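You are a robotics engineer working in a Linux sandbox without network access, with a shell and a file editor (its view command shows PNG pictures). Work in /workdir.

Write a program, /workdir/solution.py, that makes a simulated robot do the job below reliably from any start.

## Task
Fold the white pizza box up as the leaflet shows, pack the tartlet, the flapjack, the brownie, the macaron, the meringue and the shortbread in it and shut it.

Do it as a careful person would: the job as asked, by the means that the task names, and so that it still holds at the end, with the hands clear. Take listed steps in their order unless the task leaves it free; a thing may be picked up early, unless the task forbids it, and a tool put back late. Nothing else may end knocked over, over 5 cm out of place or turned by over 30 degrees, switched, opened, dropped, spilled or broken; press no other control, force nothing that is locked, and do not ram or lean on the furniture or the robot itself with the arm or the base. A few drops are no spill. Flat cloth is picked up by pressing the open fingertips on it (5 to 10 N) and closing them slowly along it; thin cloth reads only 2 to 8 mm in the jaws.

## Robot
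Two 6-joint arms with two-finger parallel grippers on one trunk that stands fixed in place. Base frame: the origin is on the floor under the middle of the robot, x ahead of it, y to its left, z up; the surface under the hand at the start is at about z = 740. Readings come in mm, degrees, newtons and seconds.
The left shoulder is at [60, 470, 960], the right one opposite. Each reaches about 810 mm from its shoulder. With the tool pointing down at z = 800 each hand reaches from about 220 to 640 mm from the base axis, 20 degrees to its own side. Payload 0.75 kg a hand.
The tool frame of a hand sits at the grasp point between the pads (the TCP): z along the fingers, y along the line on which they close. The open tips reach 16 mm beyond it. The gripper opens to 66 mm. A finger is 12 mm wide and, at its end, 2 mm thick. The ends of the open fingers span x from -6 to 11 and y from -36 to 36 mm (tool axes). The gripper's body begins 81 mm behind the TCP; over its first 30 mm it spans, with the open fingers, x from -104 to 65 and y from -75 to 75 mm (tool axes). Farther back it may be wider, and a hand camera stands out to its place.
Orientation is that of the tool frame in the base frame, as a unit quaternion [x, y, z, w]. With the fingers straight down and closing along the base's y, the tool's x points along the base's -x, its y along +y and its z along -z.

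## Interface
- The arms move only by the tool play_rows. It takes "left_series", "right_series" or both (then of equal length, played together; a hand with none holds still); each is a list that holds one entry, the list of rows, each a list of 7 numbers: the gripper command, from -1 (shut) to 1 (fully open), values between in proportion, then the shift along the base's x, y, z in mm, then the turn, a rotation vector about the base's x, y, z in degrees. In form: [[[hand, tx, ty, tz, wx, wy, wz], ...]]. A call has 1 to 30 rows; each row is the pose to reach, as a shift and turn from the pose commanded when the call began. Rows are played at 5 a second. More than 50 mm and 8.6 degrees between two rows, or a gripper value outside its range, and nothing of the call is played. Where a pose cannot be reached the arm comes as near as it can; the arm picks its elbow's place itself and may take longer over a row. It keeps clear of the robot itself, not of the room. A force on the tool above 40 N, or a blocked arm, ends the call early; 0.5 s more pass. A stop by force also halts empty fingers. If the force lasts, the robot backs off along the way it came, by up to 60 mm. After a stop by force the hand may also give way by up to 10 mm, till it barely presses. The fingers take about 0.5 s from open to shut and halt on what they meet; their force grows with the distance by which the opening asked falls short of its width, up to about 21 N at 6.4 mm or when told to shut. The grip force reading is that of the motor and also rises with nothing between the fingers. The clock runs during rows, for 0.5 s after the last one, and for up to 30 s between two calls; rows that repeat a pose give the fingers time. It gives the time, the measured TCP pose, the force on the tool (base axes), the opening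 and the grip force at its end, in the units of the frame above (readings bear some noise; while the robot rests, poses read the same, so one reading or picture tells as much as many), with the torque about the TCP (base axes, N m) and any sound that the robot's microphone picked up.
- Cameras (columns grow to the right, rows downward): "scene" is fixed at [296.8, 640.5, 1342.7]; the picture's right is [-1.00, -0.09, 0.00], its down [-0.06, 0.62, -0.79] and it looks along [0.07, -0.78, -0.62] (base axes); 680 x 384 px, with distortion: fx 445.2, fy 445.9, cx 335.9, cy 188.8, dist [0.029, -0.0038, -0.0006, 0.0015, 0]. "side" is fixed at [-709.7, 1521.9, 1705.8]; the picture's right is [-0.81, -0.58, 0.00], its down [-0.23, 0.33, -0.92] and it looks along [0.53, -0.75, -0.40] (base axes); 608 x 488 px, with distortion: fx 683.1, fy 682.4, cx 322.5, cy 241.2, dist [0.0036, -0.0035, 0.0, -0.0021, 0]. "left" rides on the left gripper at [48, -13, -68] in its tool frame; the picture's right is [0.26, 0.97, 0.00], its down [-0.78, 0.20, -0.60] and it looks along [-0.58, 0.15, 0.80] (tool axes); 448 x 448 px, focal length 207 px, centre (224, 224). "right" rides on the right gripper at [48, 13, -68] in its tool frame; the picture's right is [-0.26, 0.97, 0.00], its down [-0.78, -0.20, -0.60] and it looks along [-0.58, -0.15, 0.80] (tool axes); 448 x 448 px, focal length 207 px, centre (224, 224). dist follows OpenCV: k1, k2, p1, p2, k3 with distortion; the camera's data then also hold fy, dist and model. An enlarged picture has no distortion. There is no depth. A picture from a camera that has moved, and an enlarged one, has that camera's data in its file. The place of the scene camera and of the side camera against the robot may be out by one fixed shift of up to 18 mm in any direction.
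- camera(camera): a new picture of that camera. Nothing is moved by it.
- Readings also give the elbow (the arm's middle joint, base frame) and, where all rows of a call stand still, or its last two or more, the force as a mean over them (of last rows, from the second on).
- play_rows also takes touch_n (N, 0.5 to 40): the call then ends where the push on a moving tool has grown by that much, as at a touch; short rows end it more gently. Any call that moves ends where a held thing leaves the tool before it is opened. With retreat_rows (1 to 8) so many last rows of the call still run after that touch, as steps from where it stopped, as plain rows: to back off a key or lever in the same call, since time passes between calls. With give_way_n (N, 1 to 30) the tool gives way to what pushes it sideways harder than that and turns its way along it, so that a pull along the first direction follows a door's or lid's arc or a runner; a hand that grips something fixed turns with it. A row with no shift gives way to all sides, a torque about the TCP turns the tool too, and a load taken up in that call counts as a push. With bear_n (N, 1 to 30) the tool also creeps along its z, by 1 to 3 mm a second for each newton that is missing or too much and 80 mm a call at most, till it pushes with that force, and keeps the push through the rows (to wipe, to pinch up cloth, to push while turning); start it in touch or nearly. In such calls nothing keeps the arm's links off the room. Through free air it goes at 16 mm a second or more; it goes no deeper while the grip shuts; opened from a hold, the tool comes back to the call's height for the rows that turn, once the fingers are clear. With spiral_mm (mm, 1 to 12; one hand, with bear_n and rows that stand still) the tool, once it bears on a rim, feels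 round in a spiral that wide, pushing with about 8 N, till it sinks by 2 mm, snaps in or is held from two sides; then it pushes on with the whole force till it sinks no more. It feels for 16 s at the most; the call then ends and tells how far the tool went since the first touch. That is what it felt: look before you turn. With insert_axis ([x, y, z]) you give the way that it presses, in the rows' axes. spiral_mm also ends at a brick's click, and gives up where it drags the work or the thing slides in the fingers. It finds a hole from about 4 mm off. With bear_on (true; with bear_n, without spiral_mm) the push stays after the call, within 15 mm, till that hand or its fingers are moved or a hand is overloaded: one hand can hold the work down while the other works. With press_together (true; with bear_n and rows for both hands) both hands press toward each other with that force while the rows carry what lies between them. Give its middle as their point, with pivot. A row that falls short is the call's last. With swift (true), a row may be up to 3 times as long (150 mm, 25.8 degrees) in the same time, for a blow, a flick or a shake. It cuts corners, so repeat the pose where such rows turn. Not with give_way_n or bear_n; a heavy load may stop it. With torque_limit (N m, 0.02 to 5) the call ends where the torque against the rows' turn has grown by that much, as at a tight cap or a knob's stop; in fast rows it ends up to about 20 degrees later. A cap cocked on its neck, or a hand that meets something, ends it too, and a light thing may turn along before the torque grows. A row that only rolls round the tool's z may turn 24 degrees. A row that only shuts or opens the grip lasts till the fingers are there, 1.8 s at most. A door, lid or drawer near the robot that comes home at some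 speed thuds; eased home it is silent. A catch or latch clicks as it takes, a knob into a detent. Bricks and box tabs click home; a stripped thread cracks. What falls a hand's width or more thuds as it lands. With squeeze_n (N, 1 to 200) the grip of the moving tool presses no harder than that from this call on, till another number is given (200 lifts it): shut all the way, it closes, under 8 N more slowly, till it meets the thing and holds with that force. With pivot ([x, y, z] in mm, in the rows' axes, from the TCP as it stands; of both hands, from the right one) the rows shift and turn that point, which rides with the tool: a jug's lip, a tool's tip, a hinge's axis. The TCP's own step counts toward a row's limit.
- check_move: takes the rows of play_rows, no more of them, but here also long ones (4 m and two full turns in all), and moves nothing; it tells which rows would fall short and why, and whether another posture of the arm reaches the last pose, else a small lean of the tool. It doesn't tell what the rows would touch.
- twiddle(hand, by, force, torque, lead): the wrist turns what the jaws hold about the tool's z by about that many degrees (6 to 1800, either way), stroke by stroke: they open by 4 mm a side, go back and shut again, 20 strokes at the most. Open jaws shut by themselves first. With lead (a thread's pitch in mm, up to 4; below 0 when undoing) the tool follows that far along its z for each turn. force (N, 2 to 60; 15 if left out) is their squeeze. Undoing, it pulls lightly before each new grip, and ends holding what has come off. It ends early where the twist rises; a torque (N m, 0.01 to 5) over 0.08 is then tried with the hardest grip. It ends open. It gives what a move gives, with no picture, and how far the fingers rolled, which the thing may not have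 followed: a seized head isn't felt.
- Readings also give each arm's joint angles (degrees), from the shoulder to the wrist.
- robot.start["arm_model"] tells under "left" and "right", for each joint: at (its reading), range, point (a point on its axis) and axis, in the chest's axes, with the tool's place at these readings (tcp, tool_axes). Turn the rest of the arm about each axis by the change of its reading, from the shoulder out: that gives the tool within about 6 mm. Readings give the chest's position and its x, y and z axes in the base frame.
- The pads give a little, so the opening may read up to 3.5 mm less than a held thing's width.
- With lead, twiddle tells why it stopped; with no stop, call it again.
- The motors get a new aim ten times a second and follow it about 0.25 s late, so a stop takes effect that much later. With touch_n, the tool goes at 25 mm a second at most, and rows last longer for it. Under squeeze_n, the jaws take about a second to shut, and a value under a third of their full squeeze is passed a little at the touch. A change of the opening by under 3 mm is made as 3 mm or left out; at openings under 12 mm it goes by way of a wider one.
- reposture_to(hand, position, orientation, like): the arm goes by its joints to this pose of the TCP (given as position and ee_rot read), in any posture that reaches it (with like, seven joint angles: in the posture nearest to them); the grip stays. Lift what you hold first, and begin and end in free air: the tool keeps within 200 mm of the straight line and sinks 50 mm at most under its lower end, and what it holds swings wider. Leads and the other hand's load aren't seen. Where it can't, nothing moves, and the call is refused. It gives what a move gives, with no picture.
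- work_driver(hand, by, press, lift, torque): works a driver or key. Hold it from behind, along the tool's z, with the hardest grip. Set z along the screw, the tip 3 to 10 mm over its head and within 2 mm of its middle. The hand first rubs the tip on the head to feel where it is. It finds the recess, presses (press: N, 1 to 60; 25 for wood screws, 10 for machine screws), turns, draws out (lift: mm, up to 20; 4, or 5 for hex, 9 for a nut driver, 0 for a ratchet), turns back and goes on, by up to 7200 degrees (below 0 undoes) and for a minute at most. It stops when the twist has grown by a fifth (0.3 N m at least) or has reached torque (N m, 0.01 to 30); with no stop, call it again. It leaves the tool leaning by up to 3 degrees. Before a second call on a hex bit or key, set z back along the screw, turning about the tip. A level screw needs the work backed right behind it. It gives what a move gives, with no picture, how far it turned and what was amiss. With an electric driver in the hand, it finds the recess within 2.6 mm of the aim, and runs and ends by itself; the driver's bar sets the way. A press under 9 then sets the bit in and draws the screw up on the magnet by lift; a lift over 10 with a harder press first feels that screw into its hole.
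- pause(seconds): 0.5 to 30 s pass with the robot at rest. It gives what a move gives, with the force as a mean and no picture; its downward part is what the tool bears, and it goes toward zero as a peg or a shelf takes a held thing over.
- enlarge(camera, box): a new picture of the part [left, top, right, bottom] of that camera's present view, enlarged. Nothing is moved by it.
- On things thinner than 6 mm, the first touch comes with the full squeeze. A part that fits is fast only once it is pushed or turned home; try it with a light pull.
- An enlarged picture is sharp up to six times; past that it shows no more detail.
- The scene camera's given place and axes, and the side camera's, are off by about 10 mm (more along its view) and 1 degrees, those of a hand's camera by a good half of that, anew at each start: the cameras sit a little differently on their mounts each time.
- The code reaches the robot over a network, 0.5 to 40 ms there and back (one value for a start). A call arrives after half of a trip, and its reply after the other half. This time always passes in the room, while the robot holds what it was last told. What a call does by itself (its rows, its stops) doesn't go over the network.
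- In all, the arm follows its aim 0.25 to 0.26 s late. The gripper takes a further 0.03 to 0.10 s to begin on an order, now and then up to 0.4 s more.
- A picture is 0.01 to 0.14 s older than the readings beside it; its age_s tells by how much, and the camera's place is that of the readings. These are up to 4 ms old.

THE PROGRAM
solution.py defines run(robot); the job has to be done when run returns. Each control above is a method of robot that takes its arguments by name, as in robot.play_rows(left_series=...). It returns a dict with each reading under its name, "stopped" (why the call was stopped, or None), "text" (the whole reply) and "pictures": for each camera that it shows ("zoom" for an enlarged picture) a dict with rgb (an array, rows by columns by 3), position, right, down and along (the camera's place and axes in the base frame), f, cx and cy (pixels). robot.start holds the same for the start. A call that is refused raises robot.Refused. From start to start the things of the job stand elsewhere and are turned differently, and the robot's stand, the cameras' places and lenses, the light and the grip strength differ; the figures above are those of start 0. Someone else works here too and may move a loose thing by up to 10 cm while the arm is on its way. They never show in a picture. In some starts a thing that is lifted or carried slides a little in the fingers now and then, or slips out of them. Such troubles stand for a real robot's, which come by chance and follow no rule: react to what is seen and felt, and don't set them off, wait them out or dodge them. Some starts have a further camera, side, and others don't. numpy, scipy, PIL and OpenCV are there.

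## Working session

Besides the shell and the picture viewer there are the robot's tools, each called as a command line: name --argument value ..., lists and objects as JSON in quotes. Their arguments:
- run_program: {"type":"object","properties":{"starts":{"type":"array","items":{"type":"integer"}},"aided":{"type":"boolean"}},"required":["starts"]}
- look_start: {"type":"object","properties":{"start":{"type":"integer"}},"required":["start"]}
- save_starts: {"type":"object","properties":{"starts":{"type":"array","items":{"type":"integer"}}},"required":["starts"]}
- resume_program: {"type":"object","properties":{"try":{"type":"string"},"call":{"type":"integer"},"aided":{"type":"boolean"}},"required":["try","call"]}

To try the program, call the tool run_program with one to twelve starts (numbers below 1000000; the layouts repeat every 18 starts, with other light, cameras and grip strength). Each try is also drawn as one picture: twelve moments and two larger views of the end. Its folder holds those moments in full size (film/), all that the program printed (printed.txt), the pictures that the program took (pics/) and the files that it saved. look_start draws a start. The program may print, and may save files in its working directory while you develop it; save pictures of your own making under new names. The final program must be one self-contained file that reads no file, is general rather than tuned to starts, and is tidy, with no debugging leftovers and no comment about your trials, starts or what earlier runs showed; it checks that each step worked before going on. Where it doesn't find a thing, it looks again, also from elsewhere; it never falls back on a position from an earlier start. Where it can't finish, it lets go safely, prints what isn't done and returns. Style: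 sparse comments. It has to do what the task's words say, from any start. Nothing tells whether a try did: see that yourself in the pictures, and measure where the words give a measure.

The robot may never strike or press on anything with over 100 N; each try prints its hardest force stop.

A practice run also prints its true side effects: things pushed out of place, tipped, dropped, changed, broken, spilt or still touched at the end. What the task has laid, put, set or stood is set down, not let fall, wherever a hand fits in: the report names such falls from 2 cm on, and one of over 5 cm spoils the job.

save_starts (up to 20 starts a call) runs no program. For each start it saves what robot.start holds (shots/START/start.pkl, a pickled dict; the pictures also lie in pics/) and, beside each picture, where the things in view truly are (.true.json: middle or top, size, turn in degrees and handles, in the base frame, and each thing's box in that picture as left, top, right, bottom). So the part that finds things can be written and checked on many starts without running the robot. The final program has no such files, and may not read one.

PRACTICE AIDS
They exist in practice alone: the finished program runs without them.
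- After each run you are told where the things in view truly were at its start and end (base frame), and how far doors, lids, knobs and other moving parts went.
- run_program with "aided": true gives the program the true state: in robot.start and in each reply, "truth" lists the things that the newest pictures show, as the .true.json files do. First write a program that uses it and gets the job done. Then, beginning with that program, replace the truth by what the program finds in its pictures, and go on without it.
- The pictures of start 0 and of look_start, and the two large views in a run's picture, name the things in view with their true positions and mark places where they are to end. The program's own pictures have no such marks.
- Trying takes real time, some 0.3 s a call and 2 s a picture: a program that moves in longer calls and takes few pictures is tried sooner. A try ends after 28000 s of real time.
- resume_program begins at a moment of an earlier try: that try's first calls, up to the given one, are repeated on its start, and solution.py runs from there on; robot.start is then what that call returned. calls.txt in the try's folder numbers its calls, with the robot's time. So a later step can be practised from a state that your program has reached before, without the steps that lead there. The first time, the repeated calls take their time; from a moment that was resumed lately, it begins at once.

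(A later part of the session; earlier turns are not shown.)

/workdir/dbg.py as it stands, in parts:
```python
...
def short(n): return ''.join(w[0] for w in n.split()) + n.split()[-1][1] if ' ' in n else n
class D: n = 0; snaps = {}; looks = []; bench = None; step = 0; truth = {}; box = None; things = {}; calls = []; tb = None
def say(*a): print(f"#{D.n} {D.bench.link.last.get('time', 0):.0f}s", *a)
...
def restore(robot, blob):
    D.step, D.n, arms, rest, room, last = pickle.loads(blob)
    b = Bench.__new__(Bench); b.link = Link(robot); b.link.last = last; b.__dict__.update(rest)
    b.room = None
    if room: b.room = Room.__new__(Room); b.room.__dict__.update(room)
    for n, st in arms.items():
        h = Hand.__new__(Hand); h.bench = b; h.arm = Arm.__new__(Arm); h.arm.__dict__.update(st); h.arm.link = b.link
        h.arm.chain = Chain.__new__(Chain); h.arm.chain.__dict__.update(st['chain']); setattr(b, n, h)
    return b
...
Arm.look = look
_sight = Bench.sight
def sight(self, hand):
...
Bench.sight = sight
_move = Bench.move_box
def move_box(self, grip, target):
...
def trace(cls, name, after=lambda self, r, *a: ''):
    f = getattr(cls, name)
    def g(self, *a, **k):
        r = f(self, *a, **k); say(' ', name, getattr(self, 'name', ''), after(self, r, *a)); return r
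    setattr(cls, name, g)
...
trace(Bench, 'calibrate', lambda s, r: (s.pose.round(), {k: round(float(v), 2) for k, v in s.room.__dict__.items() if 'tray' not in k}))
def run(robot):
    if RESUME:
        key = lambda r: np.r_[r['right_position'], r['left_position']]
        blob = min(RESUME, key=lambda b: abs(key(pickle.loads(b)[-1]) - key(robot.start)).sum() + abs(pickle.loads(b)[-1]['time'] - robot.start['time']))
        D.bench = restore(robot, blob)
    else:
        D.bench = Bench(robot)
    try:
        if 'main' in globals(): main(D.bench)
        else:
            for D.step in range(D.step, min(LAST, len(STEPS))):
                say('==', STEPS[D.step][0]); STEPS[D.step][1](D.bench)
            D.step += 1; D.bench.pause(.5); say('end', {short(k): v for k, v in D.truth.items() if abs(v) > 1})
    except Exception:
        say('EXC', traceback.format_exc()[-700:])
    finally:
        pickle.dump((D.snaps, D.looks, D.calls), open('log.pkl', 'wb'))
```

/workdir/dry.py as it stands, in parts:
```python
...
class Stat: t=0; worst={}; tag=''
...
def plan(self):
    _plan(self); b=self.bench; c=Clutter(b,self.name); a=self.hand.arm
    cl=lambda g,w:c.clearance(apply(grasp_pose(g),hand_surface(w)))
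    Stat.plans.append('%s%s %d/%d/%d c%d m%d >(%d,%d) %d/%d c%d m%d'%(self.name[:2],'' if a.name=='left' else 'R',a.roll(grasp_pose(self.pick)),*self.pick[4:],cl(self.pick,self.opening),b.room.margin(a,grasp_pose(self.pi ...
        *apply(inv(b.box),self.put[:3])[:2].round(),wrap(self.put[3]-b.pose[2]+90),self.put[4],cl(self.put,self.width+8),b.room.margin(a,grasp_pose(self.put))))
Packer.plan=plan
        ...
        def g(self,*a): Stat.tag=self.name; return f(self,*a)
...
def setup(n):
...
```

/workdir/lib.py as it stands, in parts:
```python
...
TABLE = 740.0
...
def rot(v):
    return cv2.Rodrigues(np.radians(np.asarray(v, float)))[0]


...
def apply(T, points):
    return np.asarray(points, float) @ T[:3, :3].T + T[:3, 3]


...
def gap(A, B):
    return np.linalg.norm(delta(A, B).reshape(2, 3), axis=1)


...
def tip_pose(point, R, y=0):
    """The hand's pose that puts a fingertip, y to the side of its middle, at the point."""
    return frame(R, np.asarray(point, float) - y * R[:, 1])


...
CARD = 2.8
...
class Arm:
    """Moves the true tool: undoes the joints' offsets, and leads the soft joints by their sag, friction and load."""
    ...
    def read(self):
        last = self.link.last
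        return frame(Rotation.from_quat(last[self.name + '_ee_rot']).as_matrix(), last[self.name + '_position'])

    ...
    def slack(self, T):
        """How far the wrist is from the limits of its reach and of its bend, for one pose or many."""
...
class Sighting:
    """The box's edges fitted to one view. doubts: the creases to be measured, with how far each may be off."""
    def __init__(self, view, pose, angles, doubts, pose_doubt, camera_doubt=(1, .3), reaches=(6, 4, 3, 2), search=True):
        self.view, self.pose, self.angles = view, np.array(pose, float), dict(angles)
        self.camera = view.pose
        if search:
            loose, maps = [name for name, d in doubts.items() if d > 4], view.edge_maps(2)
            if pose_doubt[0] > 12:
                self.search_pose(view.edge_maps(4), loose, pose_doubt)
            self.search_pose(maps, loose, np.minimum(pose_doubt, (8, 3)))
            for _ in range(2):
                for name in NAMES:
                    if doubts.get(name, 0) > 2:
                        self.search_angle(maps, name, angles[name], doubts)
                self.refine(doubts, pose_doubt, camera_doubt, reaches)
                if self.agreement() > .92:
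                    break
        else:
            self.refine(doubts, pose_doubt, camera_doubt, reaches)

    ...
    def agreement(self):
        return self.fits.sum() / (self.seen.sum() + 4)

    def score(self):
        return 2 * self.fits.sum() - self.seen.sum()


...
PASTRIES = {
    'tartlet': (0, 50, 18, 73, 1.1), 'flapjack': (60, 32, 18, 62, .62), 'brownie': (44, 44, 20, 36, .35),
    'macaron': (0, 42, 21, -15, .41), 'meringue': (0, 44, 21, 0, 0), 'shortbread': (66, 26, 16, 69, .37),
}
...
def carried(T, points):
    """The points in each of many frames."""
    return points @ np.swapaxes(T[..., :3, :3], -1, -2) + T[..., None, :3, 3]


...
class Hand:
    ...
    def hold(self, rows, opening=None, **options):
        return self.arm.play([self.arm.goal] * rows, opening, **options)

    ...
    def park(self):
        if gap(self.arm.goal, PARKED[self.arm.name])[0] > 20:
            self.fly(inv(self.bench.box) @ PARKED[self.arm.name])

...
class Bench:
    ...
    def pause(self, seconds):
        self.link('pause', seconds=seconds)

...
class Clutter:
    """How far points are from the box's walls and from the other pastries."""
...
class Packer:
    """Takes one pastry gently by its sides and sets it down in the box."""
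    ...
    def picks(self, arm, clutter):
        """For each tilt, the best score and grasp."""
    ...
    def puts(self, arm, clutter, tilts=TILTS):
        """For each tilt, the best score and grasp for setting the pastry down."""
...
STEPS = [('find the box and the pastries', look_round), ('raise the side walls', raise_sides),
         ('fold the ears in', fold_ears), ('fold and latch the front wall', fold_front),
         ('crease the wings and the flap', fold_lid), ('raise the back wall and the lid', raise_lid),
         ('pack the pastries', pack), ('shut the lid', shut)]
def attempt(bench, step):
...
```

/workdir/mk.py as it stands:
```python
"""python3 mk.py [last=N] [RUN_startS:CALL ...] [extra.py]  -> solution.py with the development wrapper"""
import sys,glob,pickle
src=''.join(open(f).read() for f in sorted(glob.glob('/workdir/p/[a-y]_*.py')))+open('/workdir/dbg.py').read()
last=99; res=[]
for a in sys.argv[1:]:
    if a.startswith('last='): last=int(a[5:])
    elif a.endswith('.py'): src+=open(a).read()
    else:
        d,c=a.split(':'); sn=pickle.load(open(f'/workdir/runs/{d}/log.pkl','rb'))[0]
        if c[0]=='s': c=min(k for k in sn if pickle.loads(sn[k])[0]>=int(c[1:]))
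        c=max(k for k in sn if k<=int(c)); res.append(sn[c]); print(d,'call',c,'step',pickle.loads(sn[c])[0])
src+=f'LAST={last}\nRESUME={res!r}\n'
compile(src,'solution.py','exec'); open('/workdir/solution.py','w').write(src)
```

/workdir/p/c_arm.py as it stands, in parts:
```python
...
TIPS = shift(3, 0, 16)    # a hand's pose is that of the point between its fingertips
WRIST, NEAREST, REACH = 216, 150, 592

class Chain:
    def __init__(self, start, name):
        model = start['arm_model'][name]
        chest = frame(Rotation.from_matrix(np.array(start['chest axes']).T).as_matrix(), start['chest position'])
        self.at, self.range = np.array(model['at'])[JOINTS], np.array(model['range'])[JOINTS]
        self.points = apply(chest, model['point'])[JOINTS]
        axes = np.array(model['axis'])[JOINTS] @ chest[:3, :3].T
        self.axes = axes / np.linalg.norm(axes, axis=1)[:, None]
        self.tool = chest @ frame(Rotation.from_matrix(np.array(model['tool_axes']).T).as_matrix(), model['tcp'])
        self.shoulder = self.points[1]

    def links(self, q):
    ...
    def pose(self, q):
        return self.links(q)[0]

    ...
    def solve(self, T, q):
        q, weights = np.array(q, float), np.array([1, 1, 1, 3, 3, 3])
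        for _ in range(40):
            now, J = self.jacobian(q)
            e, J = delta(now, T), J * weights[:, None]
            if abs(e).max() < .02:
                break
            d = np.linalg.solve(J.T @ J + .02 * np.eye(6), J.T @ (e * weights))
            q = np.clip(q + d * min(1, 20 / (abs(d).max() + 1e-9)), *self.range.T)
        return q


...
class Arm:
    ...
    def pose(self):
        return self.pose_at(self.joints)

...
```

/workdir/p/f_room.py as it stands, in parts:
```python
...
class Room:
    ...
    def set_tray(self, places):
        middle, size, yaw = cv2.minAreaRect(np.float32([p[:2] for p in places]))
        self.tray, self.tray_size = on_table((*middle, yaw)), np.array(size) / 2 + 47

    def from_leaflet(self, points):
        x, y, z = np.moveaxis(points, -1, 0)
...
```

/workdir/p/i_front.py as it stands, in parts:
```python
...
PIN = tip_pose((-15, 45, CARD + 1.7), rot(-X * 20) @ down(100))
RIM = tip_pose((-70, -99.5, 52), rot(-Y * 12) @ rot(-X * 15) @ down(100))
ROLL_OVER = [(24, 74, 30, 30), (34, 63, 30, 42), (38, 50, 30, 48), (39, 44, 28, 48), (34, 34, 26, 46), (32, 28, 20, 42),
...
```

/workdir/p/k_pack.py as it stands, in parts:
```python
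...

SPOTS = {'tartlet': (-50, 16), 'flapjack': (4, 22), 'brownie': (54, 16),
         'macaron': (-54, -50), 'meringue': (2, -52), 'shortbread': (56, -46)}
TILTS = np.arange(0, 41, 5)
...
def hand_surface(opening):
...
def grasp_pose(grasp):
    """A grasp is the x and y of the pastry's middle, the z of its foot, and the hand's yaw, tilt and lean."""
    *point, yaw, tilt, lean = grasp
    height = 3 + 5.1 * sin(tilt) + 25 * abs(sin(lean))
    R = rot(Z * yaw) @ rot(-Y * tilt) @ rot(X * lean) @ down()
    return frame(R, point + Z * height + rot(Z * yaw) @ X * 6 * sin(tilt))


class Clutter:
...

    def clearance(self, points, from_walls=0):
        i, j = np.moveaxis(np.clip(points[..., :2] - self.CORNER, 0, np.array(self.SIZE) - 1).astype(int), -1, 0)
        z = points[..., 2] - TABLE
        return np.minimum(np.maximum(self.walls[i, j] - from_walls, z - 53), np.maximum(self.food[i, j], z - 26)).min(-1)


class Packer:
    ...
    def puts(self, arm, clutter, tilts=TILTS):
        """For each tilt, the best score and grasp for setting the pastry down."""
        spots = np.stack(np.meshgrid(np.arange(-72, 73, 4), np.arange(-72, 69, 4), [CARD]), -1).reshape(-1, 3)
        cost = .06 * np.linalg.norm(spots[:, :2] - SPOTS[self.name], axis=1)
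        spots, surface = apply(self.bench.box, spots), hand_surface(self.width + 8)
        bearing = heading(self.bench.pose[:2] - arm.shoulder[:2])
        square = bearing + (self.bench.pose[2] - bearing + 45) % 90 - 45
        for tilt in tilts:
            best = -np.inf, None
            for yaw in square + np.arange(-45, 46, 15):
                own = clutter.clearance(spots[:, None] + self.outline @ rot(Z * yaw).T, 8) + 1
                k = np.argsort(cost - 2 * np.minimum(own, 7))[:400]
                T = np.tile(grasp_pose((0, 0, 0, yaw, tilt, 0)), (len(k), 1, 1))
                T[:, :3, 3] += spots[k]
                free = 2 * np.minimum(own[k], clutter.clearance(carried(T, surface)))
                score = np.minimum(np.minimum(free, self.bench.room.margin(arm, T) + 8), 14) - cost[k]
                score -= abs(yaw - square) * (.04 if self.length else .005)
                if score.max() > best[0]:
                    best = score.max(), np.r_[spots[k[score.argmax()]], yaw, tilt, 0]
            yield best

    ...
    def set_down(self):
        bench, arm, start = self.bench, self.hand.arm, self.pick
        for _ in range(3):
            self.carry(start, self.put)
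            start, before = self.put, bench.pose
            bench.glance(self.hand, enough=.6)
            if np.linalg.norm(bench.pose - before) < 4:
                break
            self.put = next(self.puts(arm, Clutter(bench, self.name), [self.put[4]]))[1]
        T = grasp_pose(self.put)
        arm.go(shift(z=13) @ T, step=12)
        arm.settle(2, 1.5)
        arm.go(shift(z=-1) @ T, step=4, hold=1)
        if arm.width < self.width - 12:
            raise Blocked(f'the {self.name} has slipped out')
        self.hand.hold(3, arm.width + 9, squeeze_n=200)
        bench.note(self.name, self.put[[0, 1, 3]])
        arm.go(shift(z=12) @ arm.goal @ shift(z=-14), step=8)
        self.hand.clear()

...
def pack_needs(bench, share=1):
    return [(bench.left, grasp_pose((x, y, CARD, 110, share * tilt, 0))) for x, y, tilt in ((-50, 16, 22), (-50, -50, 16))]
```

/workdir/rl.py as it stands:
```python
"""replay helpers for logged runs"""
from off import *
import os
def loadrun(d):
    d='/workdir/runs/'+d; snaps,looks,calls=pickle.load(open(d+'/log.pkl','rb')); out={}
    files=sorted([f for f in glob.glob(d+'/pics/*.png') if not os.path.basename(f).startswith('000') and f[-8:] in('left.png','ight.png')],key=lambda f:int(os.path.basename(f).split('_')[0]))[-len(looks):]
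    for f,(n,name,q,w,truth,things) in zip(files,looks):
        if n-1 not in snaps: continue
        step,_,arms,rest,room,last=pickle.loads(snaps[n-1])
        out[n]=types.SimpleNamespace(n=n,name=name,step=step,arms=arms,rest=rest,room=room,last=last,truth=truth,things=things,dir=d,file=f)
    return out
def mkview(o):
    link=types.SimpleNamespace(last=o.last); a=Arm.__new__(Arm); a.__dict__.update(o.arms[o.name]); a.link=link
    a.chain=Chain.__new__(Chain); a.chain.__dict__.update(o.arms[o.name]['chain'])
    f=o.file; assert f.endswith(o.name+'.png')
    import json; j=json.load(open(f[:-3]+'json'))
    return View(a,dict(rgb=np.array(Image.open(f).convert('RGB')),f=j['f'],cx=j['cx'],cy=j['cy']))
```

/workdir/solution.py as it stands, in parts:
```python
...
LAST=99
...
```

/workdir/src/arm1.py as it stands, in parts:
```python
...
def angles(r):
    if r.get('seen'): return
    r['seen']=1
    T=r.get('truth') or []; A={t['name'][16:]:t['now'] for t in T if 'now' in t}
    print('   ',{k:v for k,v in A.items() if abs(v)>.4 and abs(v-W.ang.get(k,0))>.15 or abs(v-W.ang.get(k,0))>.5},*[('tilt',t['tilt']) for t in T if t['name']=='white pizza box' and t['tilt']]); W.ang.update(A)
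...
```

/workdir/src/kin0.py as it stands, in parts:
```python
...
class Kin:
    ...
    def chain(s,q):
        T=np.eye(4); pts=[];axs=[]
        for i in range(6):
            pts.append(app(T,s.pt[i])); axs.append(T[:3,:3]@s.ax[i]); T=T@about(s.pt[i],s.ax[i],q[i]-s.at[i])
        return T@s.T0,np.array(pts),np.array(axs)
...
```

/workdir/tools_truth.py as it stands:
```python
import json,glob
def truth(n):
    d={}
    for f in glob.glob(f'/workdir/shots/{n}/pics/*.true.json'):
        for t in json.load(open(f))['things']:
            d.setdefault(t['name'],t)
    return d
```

```bash
cd /workdir && python3 - <<'E'
import re
def sub(f,a,b):
    s=open(f).read(); assert s.count(a)==1,(f,a,s.count(a)); open(f,'w').write(s.replace(a,b))
k='p/k_pack.py'
sub(k,"""SPOTS = {'tartlet': (-50, 16), 'flapjack': (4, 22), 'brownie': (54, 16),
         'macaron': (-54, -50), 'meringue': (2, -52), 'shortbread': (56, -46)}""",
"""SPOTS = {'tartlet': (-46, 17), 'flapjack': (22, 51), 'brownie': (46, -58),
         'macaron': (-43, -55), 'meringue': (49, -4), 'shortbread': (0, -19)}""")
sub(k,"def clearance(self, points, from_walls=0):","def clearance(self, points, from_walls=0, top=26):")
sub(k,"np.maximum(self.food[i, j], z - 26)).min(-1)","np.maximum(self.food[i, j], z - top)).min(-1)")
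sub(k,"spots = np.stack(np.meshgrid(np.arange(-72, 73, 4), np.arange(-72, 69, 4), [CARD]), -1).reshape(-1, 3)\n        cost = .06 *",
"spots = np.stack(np.meshgrid(np.arange(-72, 73, 3), np.arange(-72, 69, 3), [CARD]), -1).reshape(-1, 3)\n        cost = .2 *")
sub(k,"hand_surface(self.width + 8)","hand_surface(self.width + 6)")
sub(k,"self.outline @ rot(Z * yaw).T, 8) + 1","self.outline @ rot(Z * yaw).T, 5) + 1")
sub(k,"free = 2 * np.minimum(own[k], clutter.clearance(carried(T, surface)))","free = 2 * np.minimum(own[k], clutter.clearance(carried(T, surface), -1, 18))")
sub(k,"score -= abs(yaw - square) * (.04 if self.length else .005)","score -= abs(yaw - square) * (.12 if self.length else .005)")
sub(k,"self.hand.hold(3, arm.width + 9, squeeze_n=200)","self.hand.hold(3, arm.width + 8, squeeze_n=200)")
sub(k,"for x, y, tilt in ((-50, 16, 22), (-50, -50, 16))]","for x, y, tilt in ((-46, 17, 22), (22, 51, 24), (-43, -55, 16))]")
sub('p/i_front.py',"RIM = tip_pose((-70,","RIM = tip_pose((-76,")
sub('dry.py',"cl(self.put,self.width+8)","c.clearance(apply(grasp_pose(self.put),hand_surface(self.width+6)),0,18)")
E
cat off.py; (python3 dry.py 1 6 plans > v/d1.txt 2>&1 &) ; python3 dry.py 0 10 plans; sleep 5; cat v/d1.txt
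```

```text
import pickle,glob,sys,time,types,importlib
import numpy as np, cv2
from PIL import Image
np.set_printoptions(suppress=True,linewidth=200,precision=1)
src=''.join(open(f).read() for f in sorted(glob.glob('/workdir/p/[a-y]_*.py')))
open('/workdir/lib.py','w').write(src)
from lib import *
class FakeRobot:
    def __init__(s,start): s.start=start
def draw(s,scale=1):
    im=s.view.rgb.copy(); im=(255*(im/255.)**.7).astype(np.uint8); im[s.view.hidden>.5,0]+=30
    if scale!=1: im=cv2.resize(im,None,fx=scale,fy=scale,interpolation=cv2.INTER_CUBIC)
    i,uv,n,w=visible_edges(s.view,s.camera,stacked(s.angles,s.pose),NAMES)
    if len(i):
        a,b=s.view.find_edges(uv,n,2)
        for u,ok in zip(uv,(abs(a)<1.3)&(b>.06)): cv2.circle(im,tuple(((u+.5)*scale).astype(int)),1,(0,200,0) if ok else (255,0,0),-1)
    return im
def sheet(ims,cols,size=None,out='/workdir/v/m.png'):
    if size: ims=[cv2.resize(i,(size,int(size*i.shape[0]/i.shape[1])),interpolation=cv2.INTER_AREA) for i in ims]
    ims=ims+[ims[0]*0]*(-len(ims)%cols)
    Image.fromarray(np.vstack([np.hstack(ims[i:i+cols]) for i in range(0,len(ims),cols)])).save(out)
TP=np.load('/workdir/truepose.npy'); TP[:,2]=np.degrees(TP[:,2])%360
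0 [ 452.1 -228.   185.4] foot 656 edge 270
    fold_front move [ 452. -228.  185.] -> [ 360. -140.  168.] [103. -55.  30.]
    near back ear move [ 360. -140.  168.] -> [ 410. -140.  168.] [103.   0.  30.]
    near wing move [ 410. -140.  168.] -> [ 410. -120.  186.] [103.   0.  30.]
    pack move [ 410. -120.  186.] -> [340. -40. 180.] [103.   0.  30.]
    sim 952 s, cpu 16 s {}
    ta -7/10/0 c19 m77 >(-45,18) -165/10 c8 m6 | fl -12/10/0 c43 m83 >(21,51) -180/10 c14 m6 | br 2/0/0 c18 m71 >(45,-57) -180/0 c7 m45 | ma -3/0/0 c13 m61 >(-42,-54) -180/0 c12 m33 | me -5/15/0 c18 m39 >(51,-6) 165/15 c6 m38 | sh -5/10/0 c33 m13 >(0,-18) -180/10 c6 m57
10 [ 266.9 -232.8  172.8] foot 492 edge 110
    near wall move [ 267. -233.  173.] -> [ 340. -260.  180.] [-103.    0.   30.]
    near wall move [ 340. -260.  180.] -> [ 370. -270.  174.] [-103.   55.   30.]
    near wall TIGHT [-7, 63, 74, 54] box -1
    near front ear move [ 370. -270.  174.] -> [ 340. -310.  174.] [103.   0.  30.]
    far front ear move [ 340. -310.  174.] -> [ 320. -320.  180.] [-103.    0.   30.]
    near back ear move [ 320. -320.  180.] -> [ 360. -320.  174.] [103.   0.  30.]
    fold_front move [ 360. -320.  174.] -> [ 270. -250.  174.] [  0.  -10.    2.8]
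    fold_front move [ 270. -250.  174.] -> [ 320. -180.  162.] [-103.    0.   30.]
    fold_front TIGHT [14, 25, 2, 3] box 7
    near back ear move [ 320. -180.  162.] -> [ 350. -210.  174.] [103.   0.  30.]
    far wing move [ 350. -210.  174.] -> [ 240. -340.  192.] [-103.    0.   30.]
    near wing move [ 240. -340.  192.] -> [ 320. -170.  192.] [-103.    0.   30.]
    near wing move [ 320. -170.  192.] -> [ 350. -240.  186.] [103.   0.  30.]
    raise_lid move [ 350. -240.  186.] -> [270. -90. 180.] [-103.    0.   30.]
    raise_lid move [270. -90. 180.] -> [ 280. -130.  180.] [-103.    0.   30.]
    pack move [ 280. -130.  180.] -> [280. -60. 204.] [-103.    0.   30.]
1 [ 383.3 -205.7  177.9] foot 561.4249151193483 edge 210.11104052324742
    near wall move [ 383. -206.  178.] -> [ 390.  -210.   177.9] [  0.  -10.    2.8]
    far wall move [ 390. -210.  178.] -> [ 360.  -210.   177.9] [103.   0.  30.]
    fold_front move [ 360. -210.  178.] -> [ 370. -130.  168.] [103.   0.  30.]
    near wing move [ 370. -130.  168.] -> [ 410. -110.  180.] [103.   0.  30.]
    pack move [ 410. -110.  180.] -> [310. -80. 180.] [-103.    0.   30.]
    sim 972 s, cpu 19 s {('move', 'r'): [-29, 138, 51], ('near wall', 'r'): [-4, 0, 67], ('pack', 'r'): [17, 283, 119], ('shut', 'r'): [1, 394, 119]}
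    ta -3/15/0 c19 m24 >(-45,18) -150/15 c11 m6 | fl -83/20/0 c8 m76 >(21,51) -180/20 c13 m15 | br 32/0/0 c19 m124 >(45,-57) -180/0 c7 m15 | ma 0/0/0 c8 m56 >(-42,-54) -180/0 c12 m16 | me 3/0/0 c24 m107 >(51,-6) -180/0 c6 m9 | sh -56/5/0 c96 m57 >(0,-18) -180/5 c7 m20
6 [ 337.3 -252.   188.8] foot 548.7940569277678 edge 150.5135657623929
    near wall move [ 337. -252.  189.] -> [ 400. -250.  174.] [-103.   55.   30.]
    far front ear move [ 400. -250.  174.] -> [ 370. -250.  174.] [103. -55.  30.]
    fold_front move [ 370. -250.  174.] -> [ 300. -210.  174.] [-103.    0.   30.]
    fold_front move [ 300. -210.  174.] -> [ 350. -150.  168.] [-103.    0.   30.]
    near wing move [ 350. -150.  168.] -> [ 360. -150.  192.] [103.  55.  30.]
    pack move [ 360. -150.  192.] -> [ 300. -100.  174.] [-103.    0.   30.]
    sim 973 s, cpu 19 s {('pack', 'l'): [-15, 0, 64]}
    ta -21/40/0 c3 m-5 >(-45,18) -135/40 c15 m32 | fl -24/40/0 c6 m6 >(21,51) -180/40 c13 m30 | br -28/10/0 c15 m12 >(45,-57) -180/10 c8 m13 | ma -2/5/0 c22 m24 >(-42,-54) -180/5 c12 m12 | me 5/5/0 c12 m78 >(48,-6) 165/5 c7 m10 | sh -27/10/0 c82 m89 >(-3,-18) -180/10 c6 m19Traceback (most recent call last):
  File "/workdir/dry.py", line 85, in <module>
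    Stat.tag=step.__name__; step(b)
                            ~~~~^^^
  File "/workdir/lib.py", line 2076, in pack
    Packer(bench, name).pack()
    ~~~~~~~~~~~~~~~~~~~~~~~~^^
  File "/workdir/lib.py", line 2012, in pack
    if self.take():
       ~~~~~~~~~^^
  File "/workdir/dry.py", line 41, in take
    def take(self): Stat.held=self.width; Stat.tag='pack'; return _take(self)
                                                                  ~~~~~^^^^^^
  File "/workdir/lib.py", line 1939, in take
    self.plan()
    ~~~~~~~~~^^
  File "/workdir/dry.py", line 45, in plan
    _plan(self); b=self.bench; c=Clutter(b,self.name); a=self.hand.arm
    ~~~~~^^^^^^
  File "/workdir/lib.py", line 1922, in plan
    raise Failed(f'the {self.name} is out of reach')
lib.Failed: the flapjack is out of reach
```

```bash
cd /workdir && cat > t13.py <<'E'
import sys; sys.argv=['x']
from dry import *
import dry
_p=Arm.play
def play(self,poses,*a,**k):
    q0=self.joints; r=_p(self,poses,*a,**k); e=gap(self.pose,poses[-1])
    if e[0]>5 and Stat.n<4:
        Stat.n+=1; print(Stat.tag,self.name,'err',e,'from',q0,'to',self.joints,'start',poses[0][:3,3],'goal',poses[-1][:3,3],'slack',self.slack(np.array(poses)), [f.name for f in traceback.extract_stack()[-6:-1]])
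    return r
import traceback
Arm.play=play; Stat.n=0
b=setup(1); b.left.park()
for name,step in STEPS[1:]:
    Stat.tag=step.__name__; step(b)
print(b.right.arm.chain.range, b.right.arm.shoulder)
E
python3 t13.py | tail -8
cat > t14.py <<'E'
import sys; sys.argv=['x']
from dry import *
b=setup(10); b.pose=np.array([280,-60,204.]); b.left.park()
print(b.pastries, b.room.__dict__)
for n in PASTRIES:
    p=Packer(b,n); c=Clutter(b,n); print(n,[(round(s),g[3:].round().tolist()) for s,g in p.picks(b.left.arm,c)][::2], [round(s) for s,g in p.puts(b.left.arm,c)])
E
python3 t14.py
```

```text
move right err [137.6  17.8] from [ 38.7  70.    2.   -0.  125.8 -51.4] to [ 38.7  70.    2.   -0.  125.8 -51.4] start [ 513. -110.  770.] goal [ 513. -110.  770.] slack [12.6] ['place', 'move', 'move_box', 'land', 'settle']
move right err [137.6  17.8] from [ 38.7  70.    2.   -0.  125.8 -51.4] to [ 38.7  70.    2.   -0.  125.8 -51.4] start [ 513. -110.  770.] goal [ 513. -110.  770.] slack [12.6 12.6 12.6 12.6] ['ready', 'place', 'move', 'move_box', 'hold']
[[-175.  175.]
 [-104.   70.]
 [   2.  178.]
 [-175.  175.]
 [-105.  126.]
 [-175.  175.]] [  59.7 -469.9  959.8]
{'tartlet': array([441., -21.,  27.]), 'flapjack': array([516.,  12., 111.]), 'brownie': array([407.,  58.,  18.]), 'macaron': array([483.,  91.,  30.]), 'meringue': array([374., 138., 116.]), 'shortbread': array([449., 170., 109.])} {'edge': 110, 'end': np.float64(-746.4365116099017), 'foot': 492, 'slant': 0, 'span': 60, 'tray': array([[  0.9,  -0.4,   0. , 444.9],
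       [  0.4,   0.9,   0. ,  74.6],
       [  0. ,   0. ,   1. , 740. ],
       [  0. ,   0. ,   0. ,   1. ]]), 'tray_size': array([ 88.4, 133.3])}
tartlet [(9, [-138.0, 0.0, 10.0]), (11, [-63.0, 10.0, 0.0]), (14, [-78.0, 20.0, 0.0]), (10, [-63.0, 30.0, -5.0]), (10, [-63.0, 40.0, -5.0])] [13, 14, 14, 14, 14, 14, 14, 13, 13]
flapjack [(-40, [-69.0, 0.0, 15.0]), (-35, [-69.0, 10.0, 15.0]), (-33, [-69.0, 20.0, 10.0]), (-32, [-69.0, 30.0, 0.0]), (-33, [-69.0, 40.0, 0.0])] [6, 10, 13, 14, 14, 14, 14, 14, 12]
brownie [(14, [-72.0, 0.0, 0.0]), (14, [-72.0, 10.0, 0.0]), (14, [-72.0, 20.0, 0.0]), (12, [-72.0, 30.0, 0.0]), (12, [-72.0, 40.0, -5.0])] [7, 6, 6, 5, 4, -1, -4, -9, -10]
macaron [(11, [-105.0, 0.0, 5.0]), (11, [-105.0, 10.0, 5.0]), (14, [-45.0, 20.0, 0.0]), (14, [-45.0, 30.0, 0.0]), (12, [-105.0, 40.0, 0.0])] [14, 14, 14, 14, 14, 7, 3, -4, -4]
meringue [(14, [-49.0, 0.0, 0.0]), (14, [-49.0, 10.0, 0.0]), (14, [-49.0, 20.0, 0.0]), (14, [-19.0, 30.0, 0.0]), (14, [-49.0, 40.0, 0.0])] [11, 11, 11, 12, 12, 12, 12, 11, 11]
shortbread [(14, [-71.0, 0.0, 0.0]), (14, [-71.0, 10.0, 0.0]), (14, [-71.0, 20.0, 0.0]), (14, [-71.0, 30.0, 0.0]), (14, [-71.0, 40.0, 0.0])] [14, 14, 14, 14, 14, 6, 4, 3, 3]
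```

```bash
cd /workdir && python3 - <<'E'
def sub(f,a,b):
    s=open(f).read(); assert s.count(a)==1,(f,a,s.count(a)); open(f,'w').write(s.replace(a,b))
c='p/c_arm.py'
sub(c,"""            if abs(e).max() < .02:
                break
            d = np.linalg.solve(J.T @ J + .02 * np.eye(6), J.T @ (e * weights))
            q = np.clip(q + d * min(1, 20 / (abs(d).max() + 1e-9)), *self.range.T)
""","""            for _ in range(2):
                d = np.linalg.solve(J.T @ J + .02 * np.eye(6), J.T @ (e * weights))
                J = J * (np.clip(q + 1e-3 * np.sign(d), *self.range.T) != q)
            if abs(d).max() < .004:
                break
            q = np.clip(q + d * min(1, 15 / abs(d).max()), *self.range.T)
""")
sub(c,"        self.shoulder = self.points[1]\n","        self.shoulder, self.range[2, 0] = self.points[1], ELBOW_BEND\n")
sub(c,"WRIST, NEAREST, REACH = 216, 150, 592","WRIST, NEAREST, REACH, ELBOW_BEND = 216, 150, 592, 13")
sub('p/f_room.py',"""np.array(size) / 2 + 47
""","""np.array(size) / 2 + 47
        self.span = min([self.span] + [y - 60 for x, y, _ in places if x + 25 > self.foot + self.slant * y])
""")
d='dbg.py'
sub(d,"h.arm.link = b.link\n","h.arm.link = b.link; b.link.arms.append(h.arm)\n")
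s=open(d).read(); a=s.index('_sight = Bench.sight'); b=s.index('_move = Bench.move_box')
s=s[:a]+'''_glance = Bench.glance
_S = Sighting.__init__
def S(self, *a, **k): _S(self, *a, **k); D.sightings.append(self)
D.sightings = []
def glance(self, hand, *a, **k):
    p0, d0 = self.pose, dict(self.doubts); D.sightings = []; Sighting.__init__ = S; ok = _glance(self, hand, *a, **k); Sighting.__init__ = _S
    s = max(D.sightings, key=lambda s: (s.angles is self.angles, s.score())); n = len(D.sightings); D.sightings = []
    show = [n for n in self.doubts if d0[n] > 2 or abs(s.angles[n] - D.truth.get(n, s.angles[n])) > 3]
    say('see' if ok else 'BLIND', hand.arm.name[0], *s.pose.round().astype(int), 'd%.0f' % np.linalg.norm(s.pose - p0), '%.2f/%d' % (s.agreement(), s.seen.sum()) + '*' * (n > 1),
        *['%s %.0f(%.0f)' % (short(n), s.angles[n], D.truth.get(n, np.nan)) + '?' * (s.doubt[n] > 2.5) for n in show]); return ok
Bench.glance = glance
'''+s[b:]
s=s.replace("def run(robot):",'''def tr(*names): return ' '.join('%s=%.0f' % (short(n), D.truth.get(n, np.nan)) for n in names)
def peek(): D.bench.link('camera', camera='scene') if D.bench.link.robot.start.get('truth') is not None or D.truth else 0
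def food(name):
    t = [t for k, t in D.things.items() if name in k]
    return np.r_[t[0]['centre'], t[0]['yaw']] if t else np.full(4, np.nan)
def at(hand): return (hand.pose[:3, 3], 'w%.1f' % hand.arm.width, hand.arm.force)
trace(Front, 'lift'); trace(Front, 'roll_over', lambda s, r: (s.tip, s.push)); trace(Front, 'latch', lambda s, r: r)
trace(Lid, 'lift_by_flap'); trace(Lid, 'push_upright'); trace(Lid, 'tuck', lambda s, r: r); trace(Lid, 'press_home')
trace(Packer, 'take', lambda s, r: '%s %s w%.1f pick %s true %s' % (r, s.hand.arm.name[0], s.hand.arm.width, s.pick, food(s.name)))
trace(Packer, 'set_down', lambda s, r: 'put %s' % s.put); trace(Packer, 'recover'); trace(Packer, 'locate', lambda s, r: s.bench.pastries[s.name])
trace(Bench, 'check_packed', lambda s, r: {k[:2]: (v.round().astype(int).tolist(), (food(k) - np.r_[s.pastries[k][:2], TABLE, 0]).round().tolist()) for k, v in s.packed.items()})
trace(Bench, 'find_pastries', lambda s, r, n: {k[:2]: (food(k)[:2] - v[:2]).round().tolist() for k, v in s.pastries.items()})
def run(robot):''')
s=s.replace("STEPS[D.step][1](D.bench)\n","D.bench.pause(.5); attempt(D.bench, STEPS[D.step][1])\n")
s=s.replace("            D.step += 1; D.bench.pause(.5);","            D.step += 1; D.bench.pause(.5)\n            if LAST > 7: D.bench.left.park(); D.bench.right.park()\n           ")
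open(d,'w').write(s)
sub('rl.py',"link=types.SimpleNamespace(last=o.last); a=Arm.__new__(Arm); a.__dict__.update(o.arms[o.name]); a.link=link\n    a.chain=Chain.__new__(Chain); a.chain.__dict__.update(o.arms[o.name]['chain'])\n",
"link=types.SimpleNamespace(last=o.last,arms=[])\n    for nm in (('left' if o.name=='right' else 'right'),o.name):\n        a=Arm.__new__(Arm); a.__dict__.update(o.arms[nm]); a.link=link; link.arms.append(a)\n        a.chain=Chain.__new__(Chain); a.chain.__dict__.update(o.arms[nm]['chain'])\n")
E
tail -22 dbg.py; (python3 dry.py 1 11 12 13 14 plans > v/d1.txt 2>&1 &) ; python3 dry.py 10 15 16 17 plans | grep -v ' move '; sleep 25; grep -v ' move ' v/d1.txt; cat tools_truth.py; python3 -c "
from tools_truth import truth
print(truth(0))" | cut -c1-1500
```

```text
trace(Packer, 'set_down', lambda s, r: 'put %s' % s.put); trace(Packer, 'recover'); trace(Packer, 'locate', lambda s, r: s.bench.pastries[s.name])
trace(Bench, 'check_packed', lambda s, r: {k[:2]: (v.round().astype(int).tolist(), (food(k) - np.r_[s.pastries[k][:2], TABLE, 0]).round().tolist()) for k, v in s.packed.items()})
trace(Bench, 'find_pastries', lambda s, r, n: {k[:2]: (food(k)[:2] - v[:2]).round().tolist() for k, v in s.pastries.items()})
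def run(robot):
    if RESUME:
        key = lambda r: np.r_[r['right_position'], r['left_position']]
        blob = min(RESUME, key=lambda b: abs(key(pickle.loads(b)[-1]) - key(robot.start)).sum() + abs(pickle.loads(b)[-1]['time'] - robot.start['time']))
        D.bench = restore(robot, blob)
    else:
        D.bench = Bench(robot)
    try:
        if 'main' in globals(): main(D.bench)
        else:
            for D.step in range(D.step, min(LAST, len(STEPS))):
                say('==', STEPS[D.step][0]); D.bench.pause(.5); attempt(D.bench, STEPS[D.step][1])
            D.step += 1; D.bench.pause(.5)
            if LAST > 7: D.bench.left.park(); D.bench.right.park()
            say('end', {short(k): v for k, v in D.truth.items() if abs(v) > 1})
    except Exception:
        say('EXC', traceback.format_exc()[-700:])
    finally:
        pickle.dump((D.snaps, D.looks, D.calls), open('log.pkl', 'wb'))
10 [ 266.9 -232.8  172.8] foot 492 edge 110
    near wall TIGHT [-7, 63, 74, 54] box -1
    fold_front TIGHT [14, 25, 2, 3] box 7
    sim 1065 s, cpu 45 s {('move', 'r'): [-11, 0, 73], ('near wall', 'r'): [-12, 0, 71], ('fold_front', 'l'): [-2, 0, 74], ('far wing', 'r'): [-42, 0, 145], ('near wing', 'r'): [-5, 0, 118], ('raise_lid', 'r'): [23, 0, 167], ('pack', 'r'): [-5, 0, 59], ('pack', 'l'): [-4, 0, 33]}
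    ta 28/15/0 c7 m17 >(-45,18) -180/15 c6 m53 | fl 26/20/0 c28 m10 >(21,51) -180/20 c13 m24 | br 22/0/0 c7 m53 >(15,-42) -180/0 c18 m5 | ma 3/0/0 c24 m24 >(-48,-54) -180/0 c6 m58 | me 2/0/0 c16 m111 >(45,0) -180/0 c8 m-4 | sh 33/0/0 c75 m100 >(-15,-15) -180/0 c-2 m33
15 [ 340.9 -197.5  167.9] foot 539.1379202212994 edge 116.72105283847335
    sim 966 s, cpu 21 s {}
    ta -1/15/0 c20 m101 >(-45,18) -165/15 c9 m9 | fl 67/20/0 c51 m113 >(21,51) -180/20 c13 m19 | br -30/0/0 c20 m10 >(42,-57) -180/0 c10 m8 | ma -2/0/0 c8 m51 >(-42,-54) -180/0 c12 m21 | me 16/15/0 c17 m9 >(51,-6) 165/15 c6 m7 | sh 48/5/0 c22 m29 >(0,-18) -180/5 c7 m25
16 [ 379.8 -226.2  182.2] foot 546 edge 174
    near wall TIGHT [2, 72, 108, 63] box 13
    sim 977 s, cpu 17 s {('near wall', 'r'): [-12, 0, 71], ('move', 'r'): [-6, 0, 61], ('pack', 'l'): [0, 0, 117]}
    ta 5/20/0 c21 m21 >(-45,15) -165/20 c7 m7 | fl 79/25/0 c50 m97 >(21,51) -180/25 c14 m10 | br -25/0/0 c19 m74 >(33,-57) -180/0 c18 m7 | ma 1/5/0 c9 m88 >(-42,-54) -180/5 c12 m16 | me 4/20/0 c20 m67 >(48,-6) 150/20 c6 m17 | sh 50/5/0 c38 m62 >(-6,-21) -180/5 c5 m2
17 [ 414.  -131.5  169.6] foot 609.1182107870869 edge 198.65567258955053
    sim 960 s, cpu 12 s {}
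    ta -4/10/0 c20 m10 >(-45,18) -165/10 c8 m36 | fl 27/20/0 c28 m13 >(21,51) -180/20 c13 m67 | br 22/0/0 c17 m56 >(45,-57) -180/0 c8 m51 | ma 3/0/0 c25 m26 >(-42,-54) -180/0 c12 m58 | me 2/5/0 c22 m116 >(48,-6) 165/5 c7 m33 | sh 34/5/0 c99 m118 >(-3,-18) -180/5 c7 m71
1 [ 383.3 -205.7  177.9] foot 561.4249151193483 edge 210.11104052324742
    sim 966 s, cpu 22 s {('move', 'r'): [-20, 3, 51], ('near wall', 'r'): [-4, 0, 67]}
    ta -3/15/0 c19 m24 >(-45,18) -150/15 c11 m6 | fl -83/20/0 c8 m76 >(21,51) -180/20 c13 m15 | br 32/0/0 c19 m124 >(45,-57) -180/0 c7 m15 | ma 0/0/0 c8 m56 >(-42,-54) -180/0 c12 m16 | me 3/0/0 c24 m107 >(51,-6) -180/0 c6 m9 | sh -56/5/0 c96 m57 >(0,-18) -180/5 c7 m20
11 [ 421.9 -127.3  189.6] foot 637.8975540230526 edge 233.4014300178305
    sim 962 s, cpu 20 s {}
    ta 4/5/0 c18 m80 >(-45,18) -164/5 c7 m20 | fl 76/5/0 c39 m139 >(21,51) -180/5 c15 m22 | br -3/0/0 c18 m98 >(45,-57) -180/0 c7 m35 | ma 0/0/0 c9 m139 >(-42,-54) -180/0 c12 m64 | me 2/0/0 c38 m98 >(51,-6) -180/0 c6 m29 | sh -84/5/0 c99 m136 >(0,-18) -180/5 c7 m72
12 [ 354.1 -193.1  177. ] foot 533.8167768594878 edge 179.2065269453034
    sim 992 s, cpu 20 s {('move', 'r'): [-16, 2, 61], ('near wall', 'r'): [-3, 0, 64]}
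    ta 0/5/0 c17 m46 >(-45,15) -165/5 c7 m6 | fl 85/15/0 c47 m115 >(21,51) -180/15 c13 m9 | br -15/5/0 c20 m22 >(39,-54) -180/5 c14 m6 | ma 0/0/0 c8 m70 >(-42,-54) -180/0 c12 m57 | me 16/15/0 c22 m16 >(51,-3) 165/15 c5 m9 | sh 63/0/0 c33 m41 >(-3,-18) -180/0 c5 m24
13 [ 360.7 -262.1  168. ] foot 564 edge 174
    sim 974 s, cpu 16 s {}
    ta -4/20/0 c15 m42 >(-45,18) -165/20 c7 m13 | fl -42/20/0 c28 m66 >(21,51) -180/20 c13 m6 | br 43/0/0 c19 m56 >(45,-57) -180/0 c7 m15 | ma 7/0/0 c13 m70 >(-42,-54) -180/0 c12 m7 | me -3/15/0 c22 m73 >(51,-6) 165/15 c6 m17 | sh -52/5/0 c76 m89 >(0,-18) -180/5 c7 m11
14 [ 383.9 -169.3  183.6] foot 554 edge 165
    sim 954 s, cpu 11 s {('near wall', 'r'): [-9, 0, 66], ('move', 'r'): [-22, 4, 51]}
    ta -7/15/0 c17 m64 >(-45,18) -150/15 c11 m6 | fl 43/20/0 c28 m91 >(21,51) -180/20 c13 m15 | br 38/0/0 c16 m83 >(45,-57) -180/0 c7 m15 | ma 5/0/0 c18 m89 >(-42,-54) -180/0 c12 m16 | me -6/0/0 c23 m65 >(51,-6) -180/0 c6 m9 | sh 57/5/0 c99 m97 >(0,-18) -180/5 c7 m20
import json,glob
def truth(n):
    d={}
    for f in glob.glob(f'/workdir/shots/{n}/pics/*.true.json'):
        for t in json.load(open(f))['things']:
            d.setdefault(t['name'],t)
    return d
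{'white pizza box': {'name': 'white pizza box', 'centre': [452.0, -228.0, 741.0], 'size': [203.0, 213.0, 3.0], 'yaw': -175.0, 'tilt': 0, 'foot_top_z': [740.0, 743.0], 'box': [305, 237, 386, 273]}, 'tartlet': {'name': 'tartlet', 'centre': [434.0, 248.0, 753.0], 'size': [50.0, 50.0, 18.0], 'yaw': -114.0, 'tilt': 0, 'foot_top_z': [744.0, 762.0], 'box': [250, 302, 268, 314]}, 'white pizza box inside': {'name': 'white pizza box inside', 'top': [452.0, -230.0, 743.0], 'size': [176.0, 176.0], 'yaw': -175.0}, 'flapjack': {'name': 'flapjack', 'centre': [395.0, 176.0, 753.0], 'size': [60.0, 32.0, 18.0], 'yaw': -30.0, 'tilt': 0, 'foot_top_z': [744.0, 762.0], 'box': [277, 295, 294, 310]}, 'brownie': {'name': 'brownie', 'centre': [510.0, 208.0, 754.0], 'size': [44.0, 44.0, 20.0], 'yaw': -123.0, 'tilt': 0, 'foot_top_z': [744.0, 764.0], 'box': [239, 288, 258, 302]}, 'macaron': {'name': 'macaron', 'centre': [471.0, 135.0, 754.0], 'size': [42.0, 42.0, 21.0], 'yaw': -111.0, 'tilt': 0, 'foot_top_z': [744.0, 765.0], 'box': [267, 284, 281, 295]}, 'meringue': {'name': 'meringue', 'centre': [586.0, 167.0, 754.0], 'size': [44.0, 44.0, 21.0], 'yaw': -25.0, 'tilt': 0, 'foot_top_z': [744.0, 765.0], 'box': [231, 279, 246, 289]}, 'shortbread': {'name': 'shortbread', 'centre': [547.0, 95.0, 752.0], 'size': [66.0, 26.0, 16.0], 'yaw': -32.0, 'tilt': 0, 'foot_top_z': [744.0, 760.0], 'box': [256, 271, 271, 285]}, 'white pizza box right front ear': {'name': 'white pizza box right front ear', 'centre': [315.0, 
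```

```bash
cd /workdir && python3 mk.py
```

```text
(no output)
```

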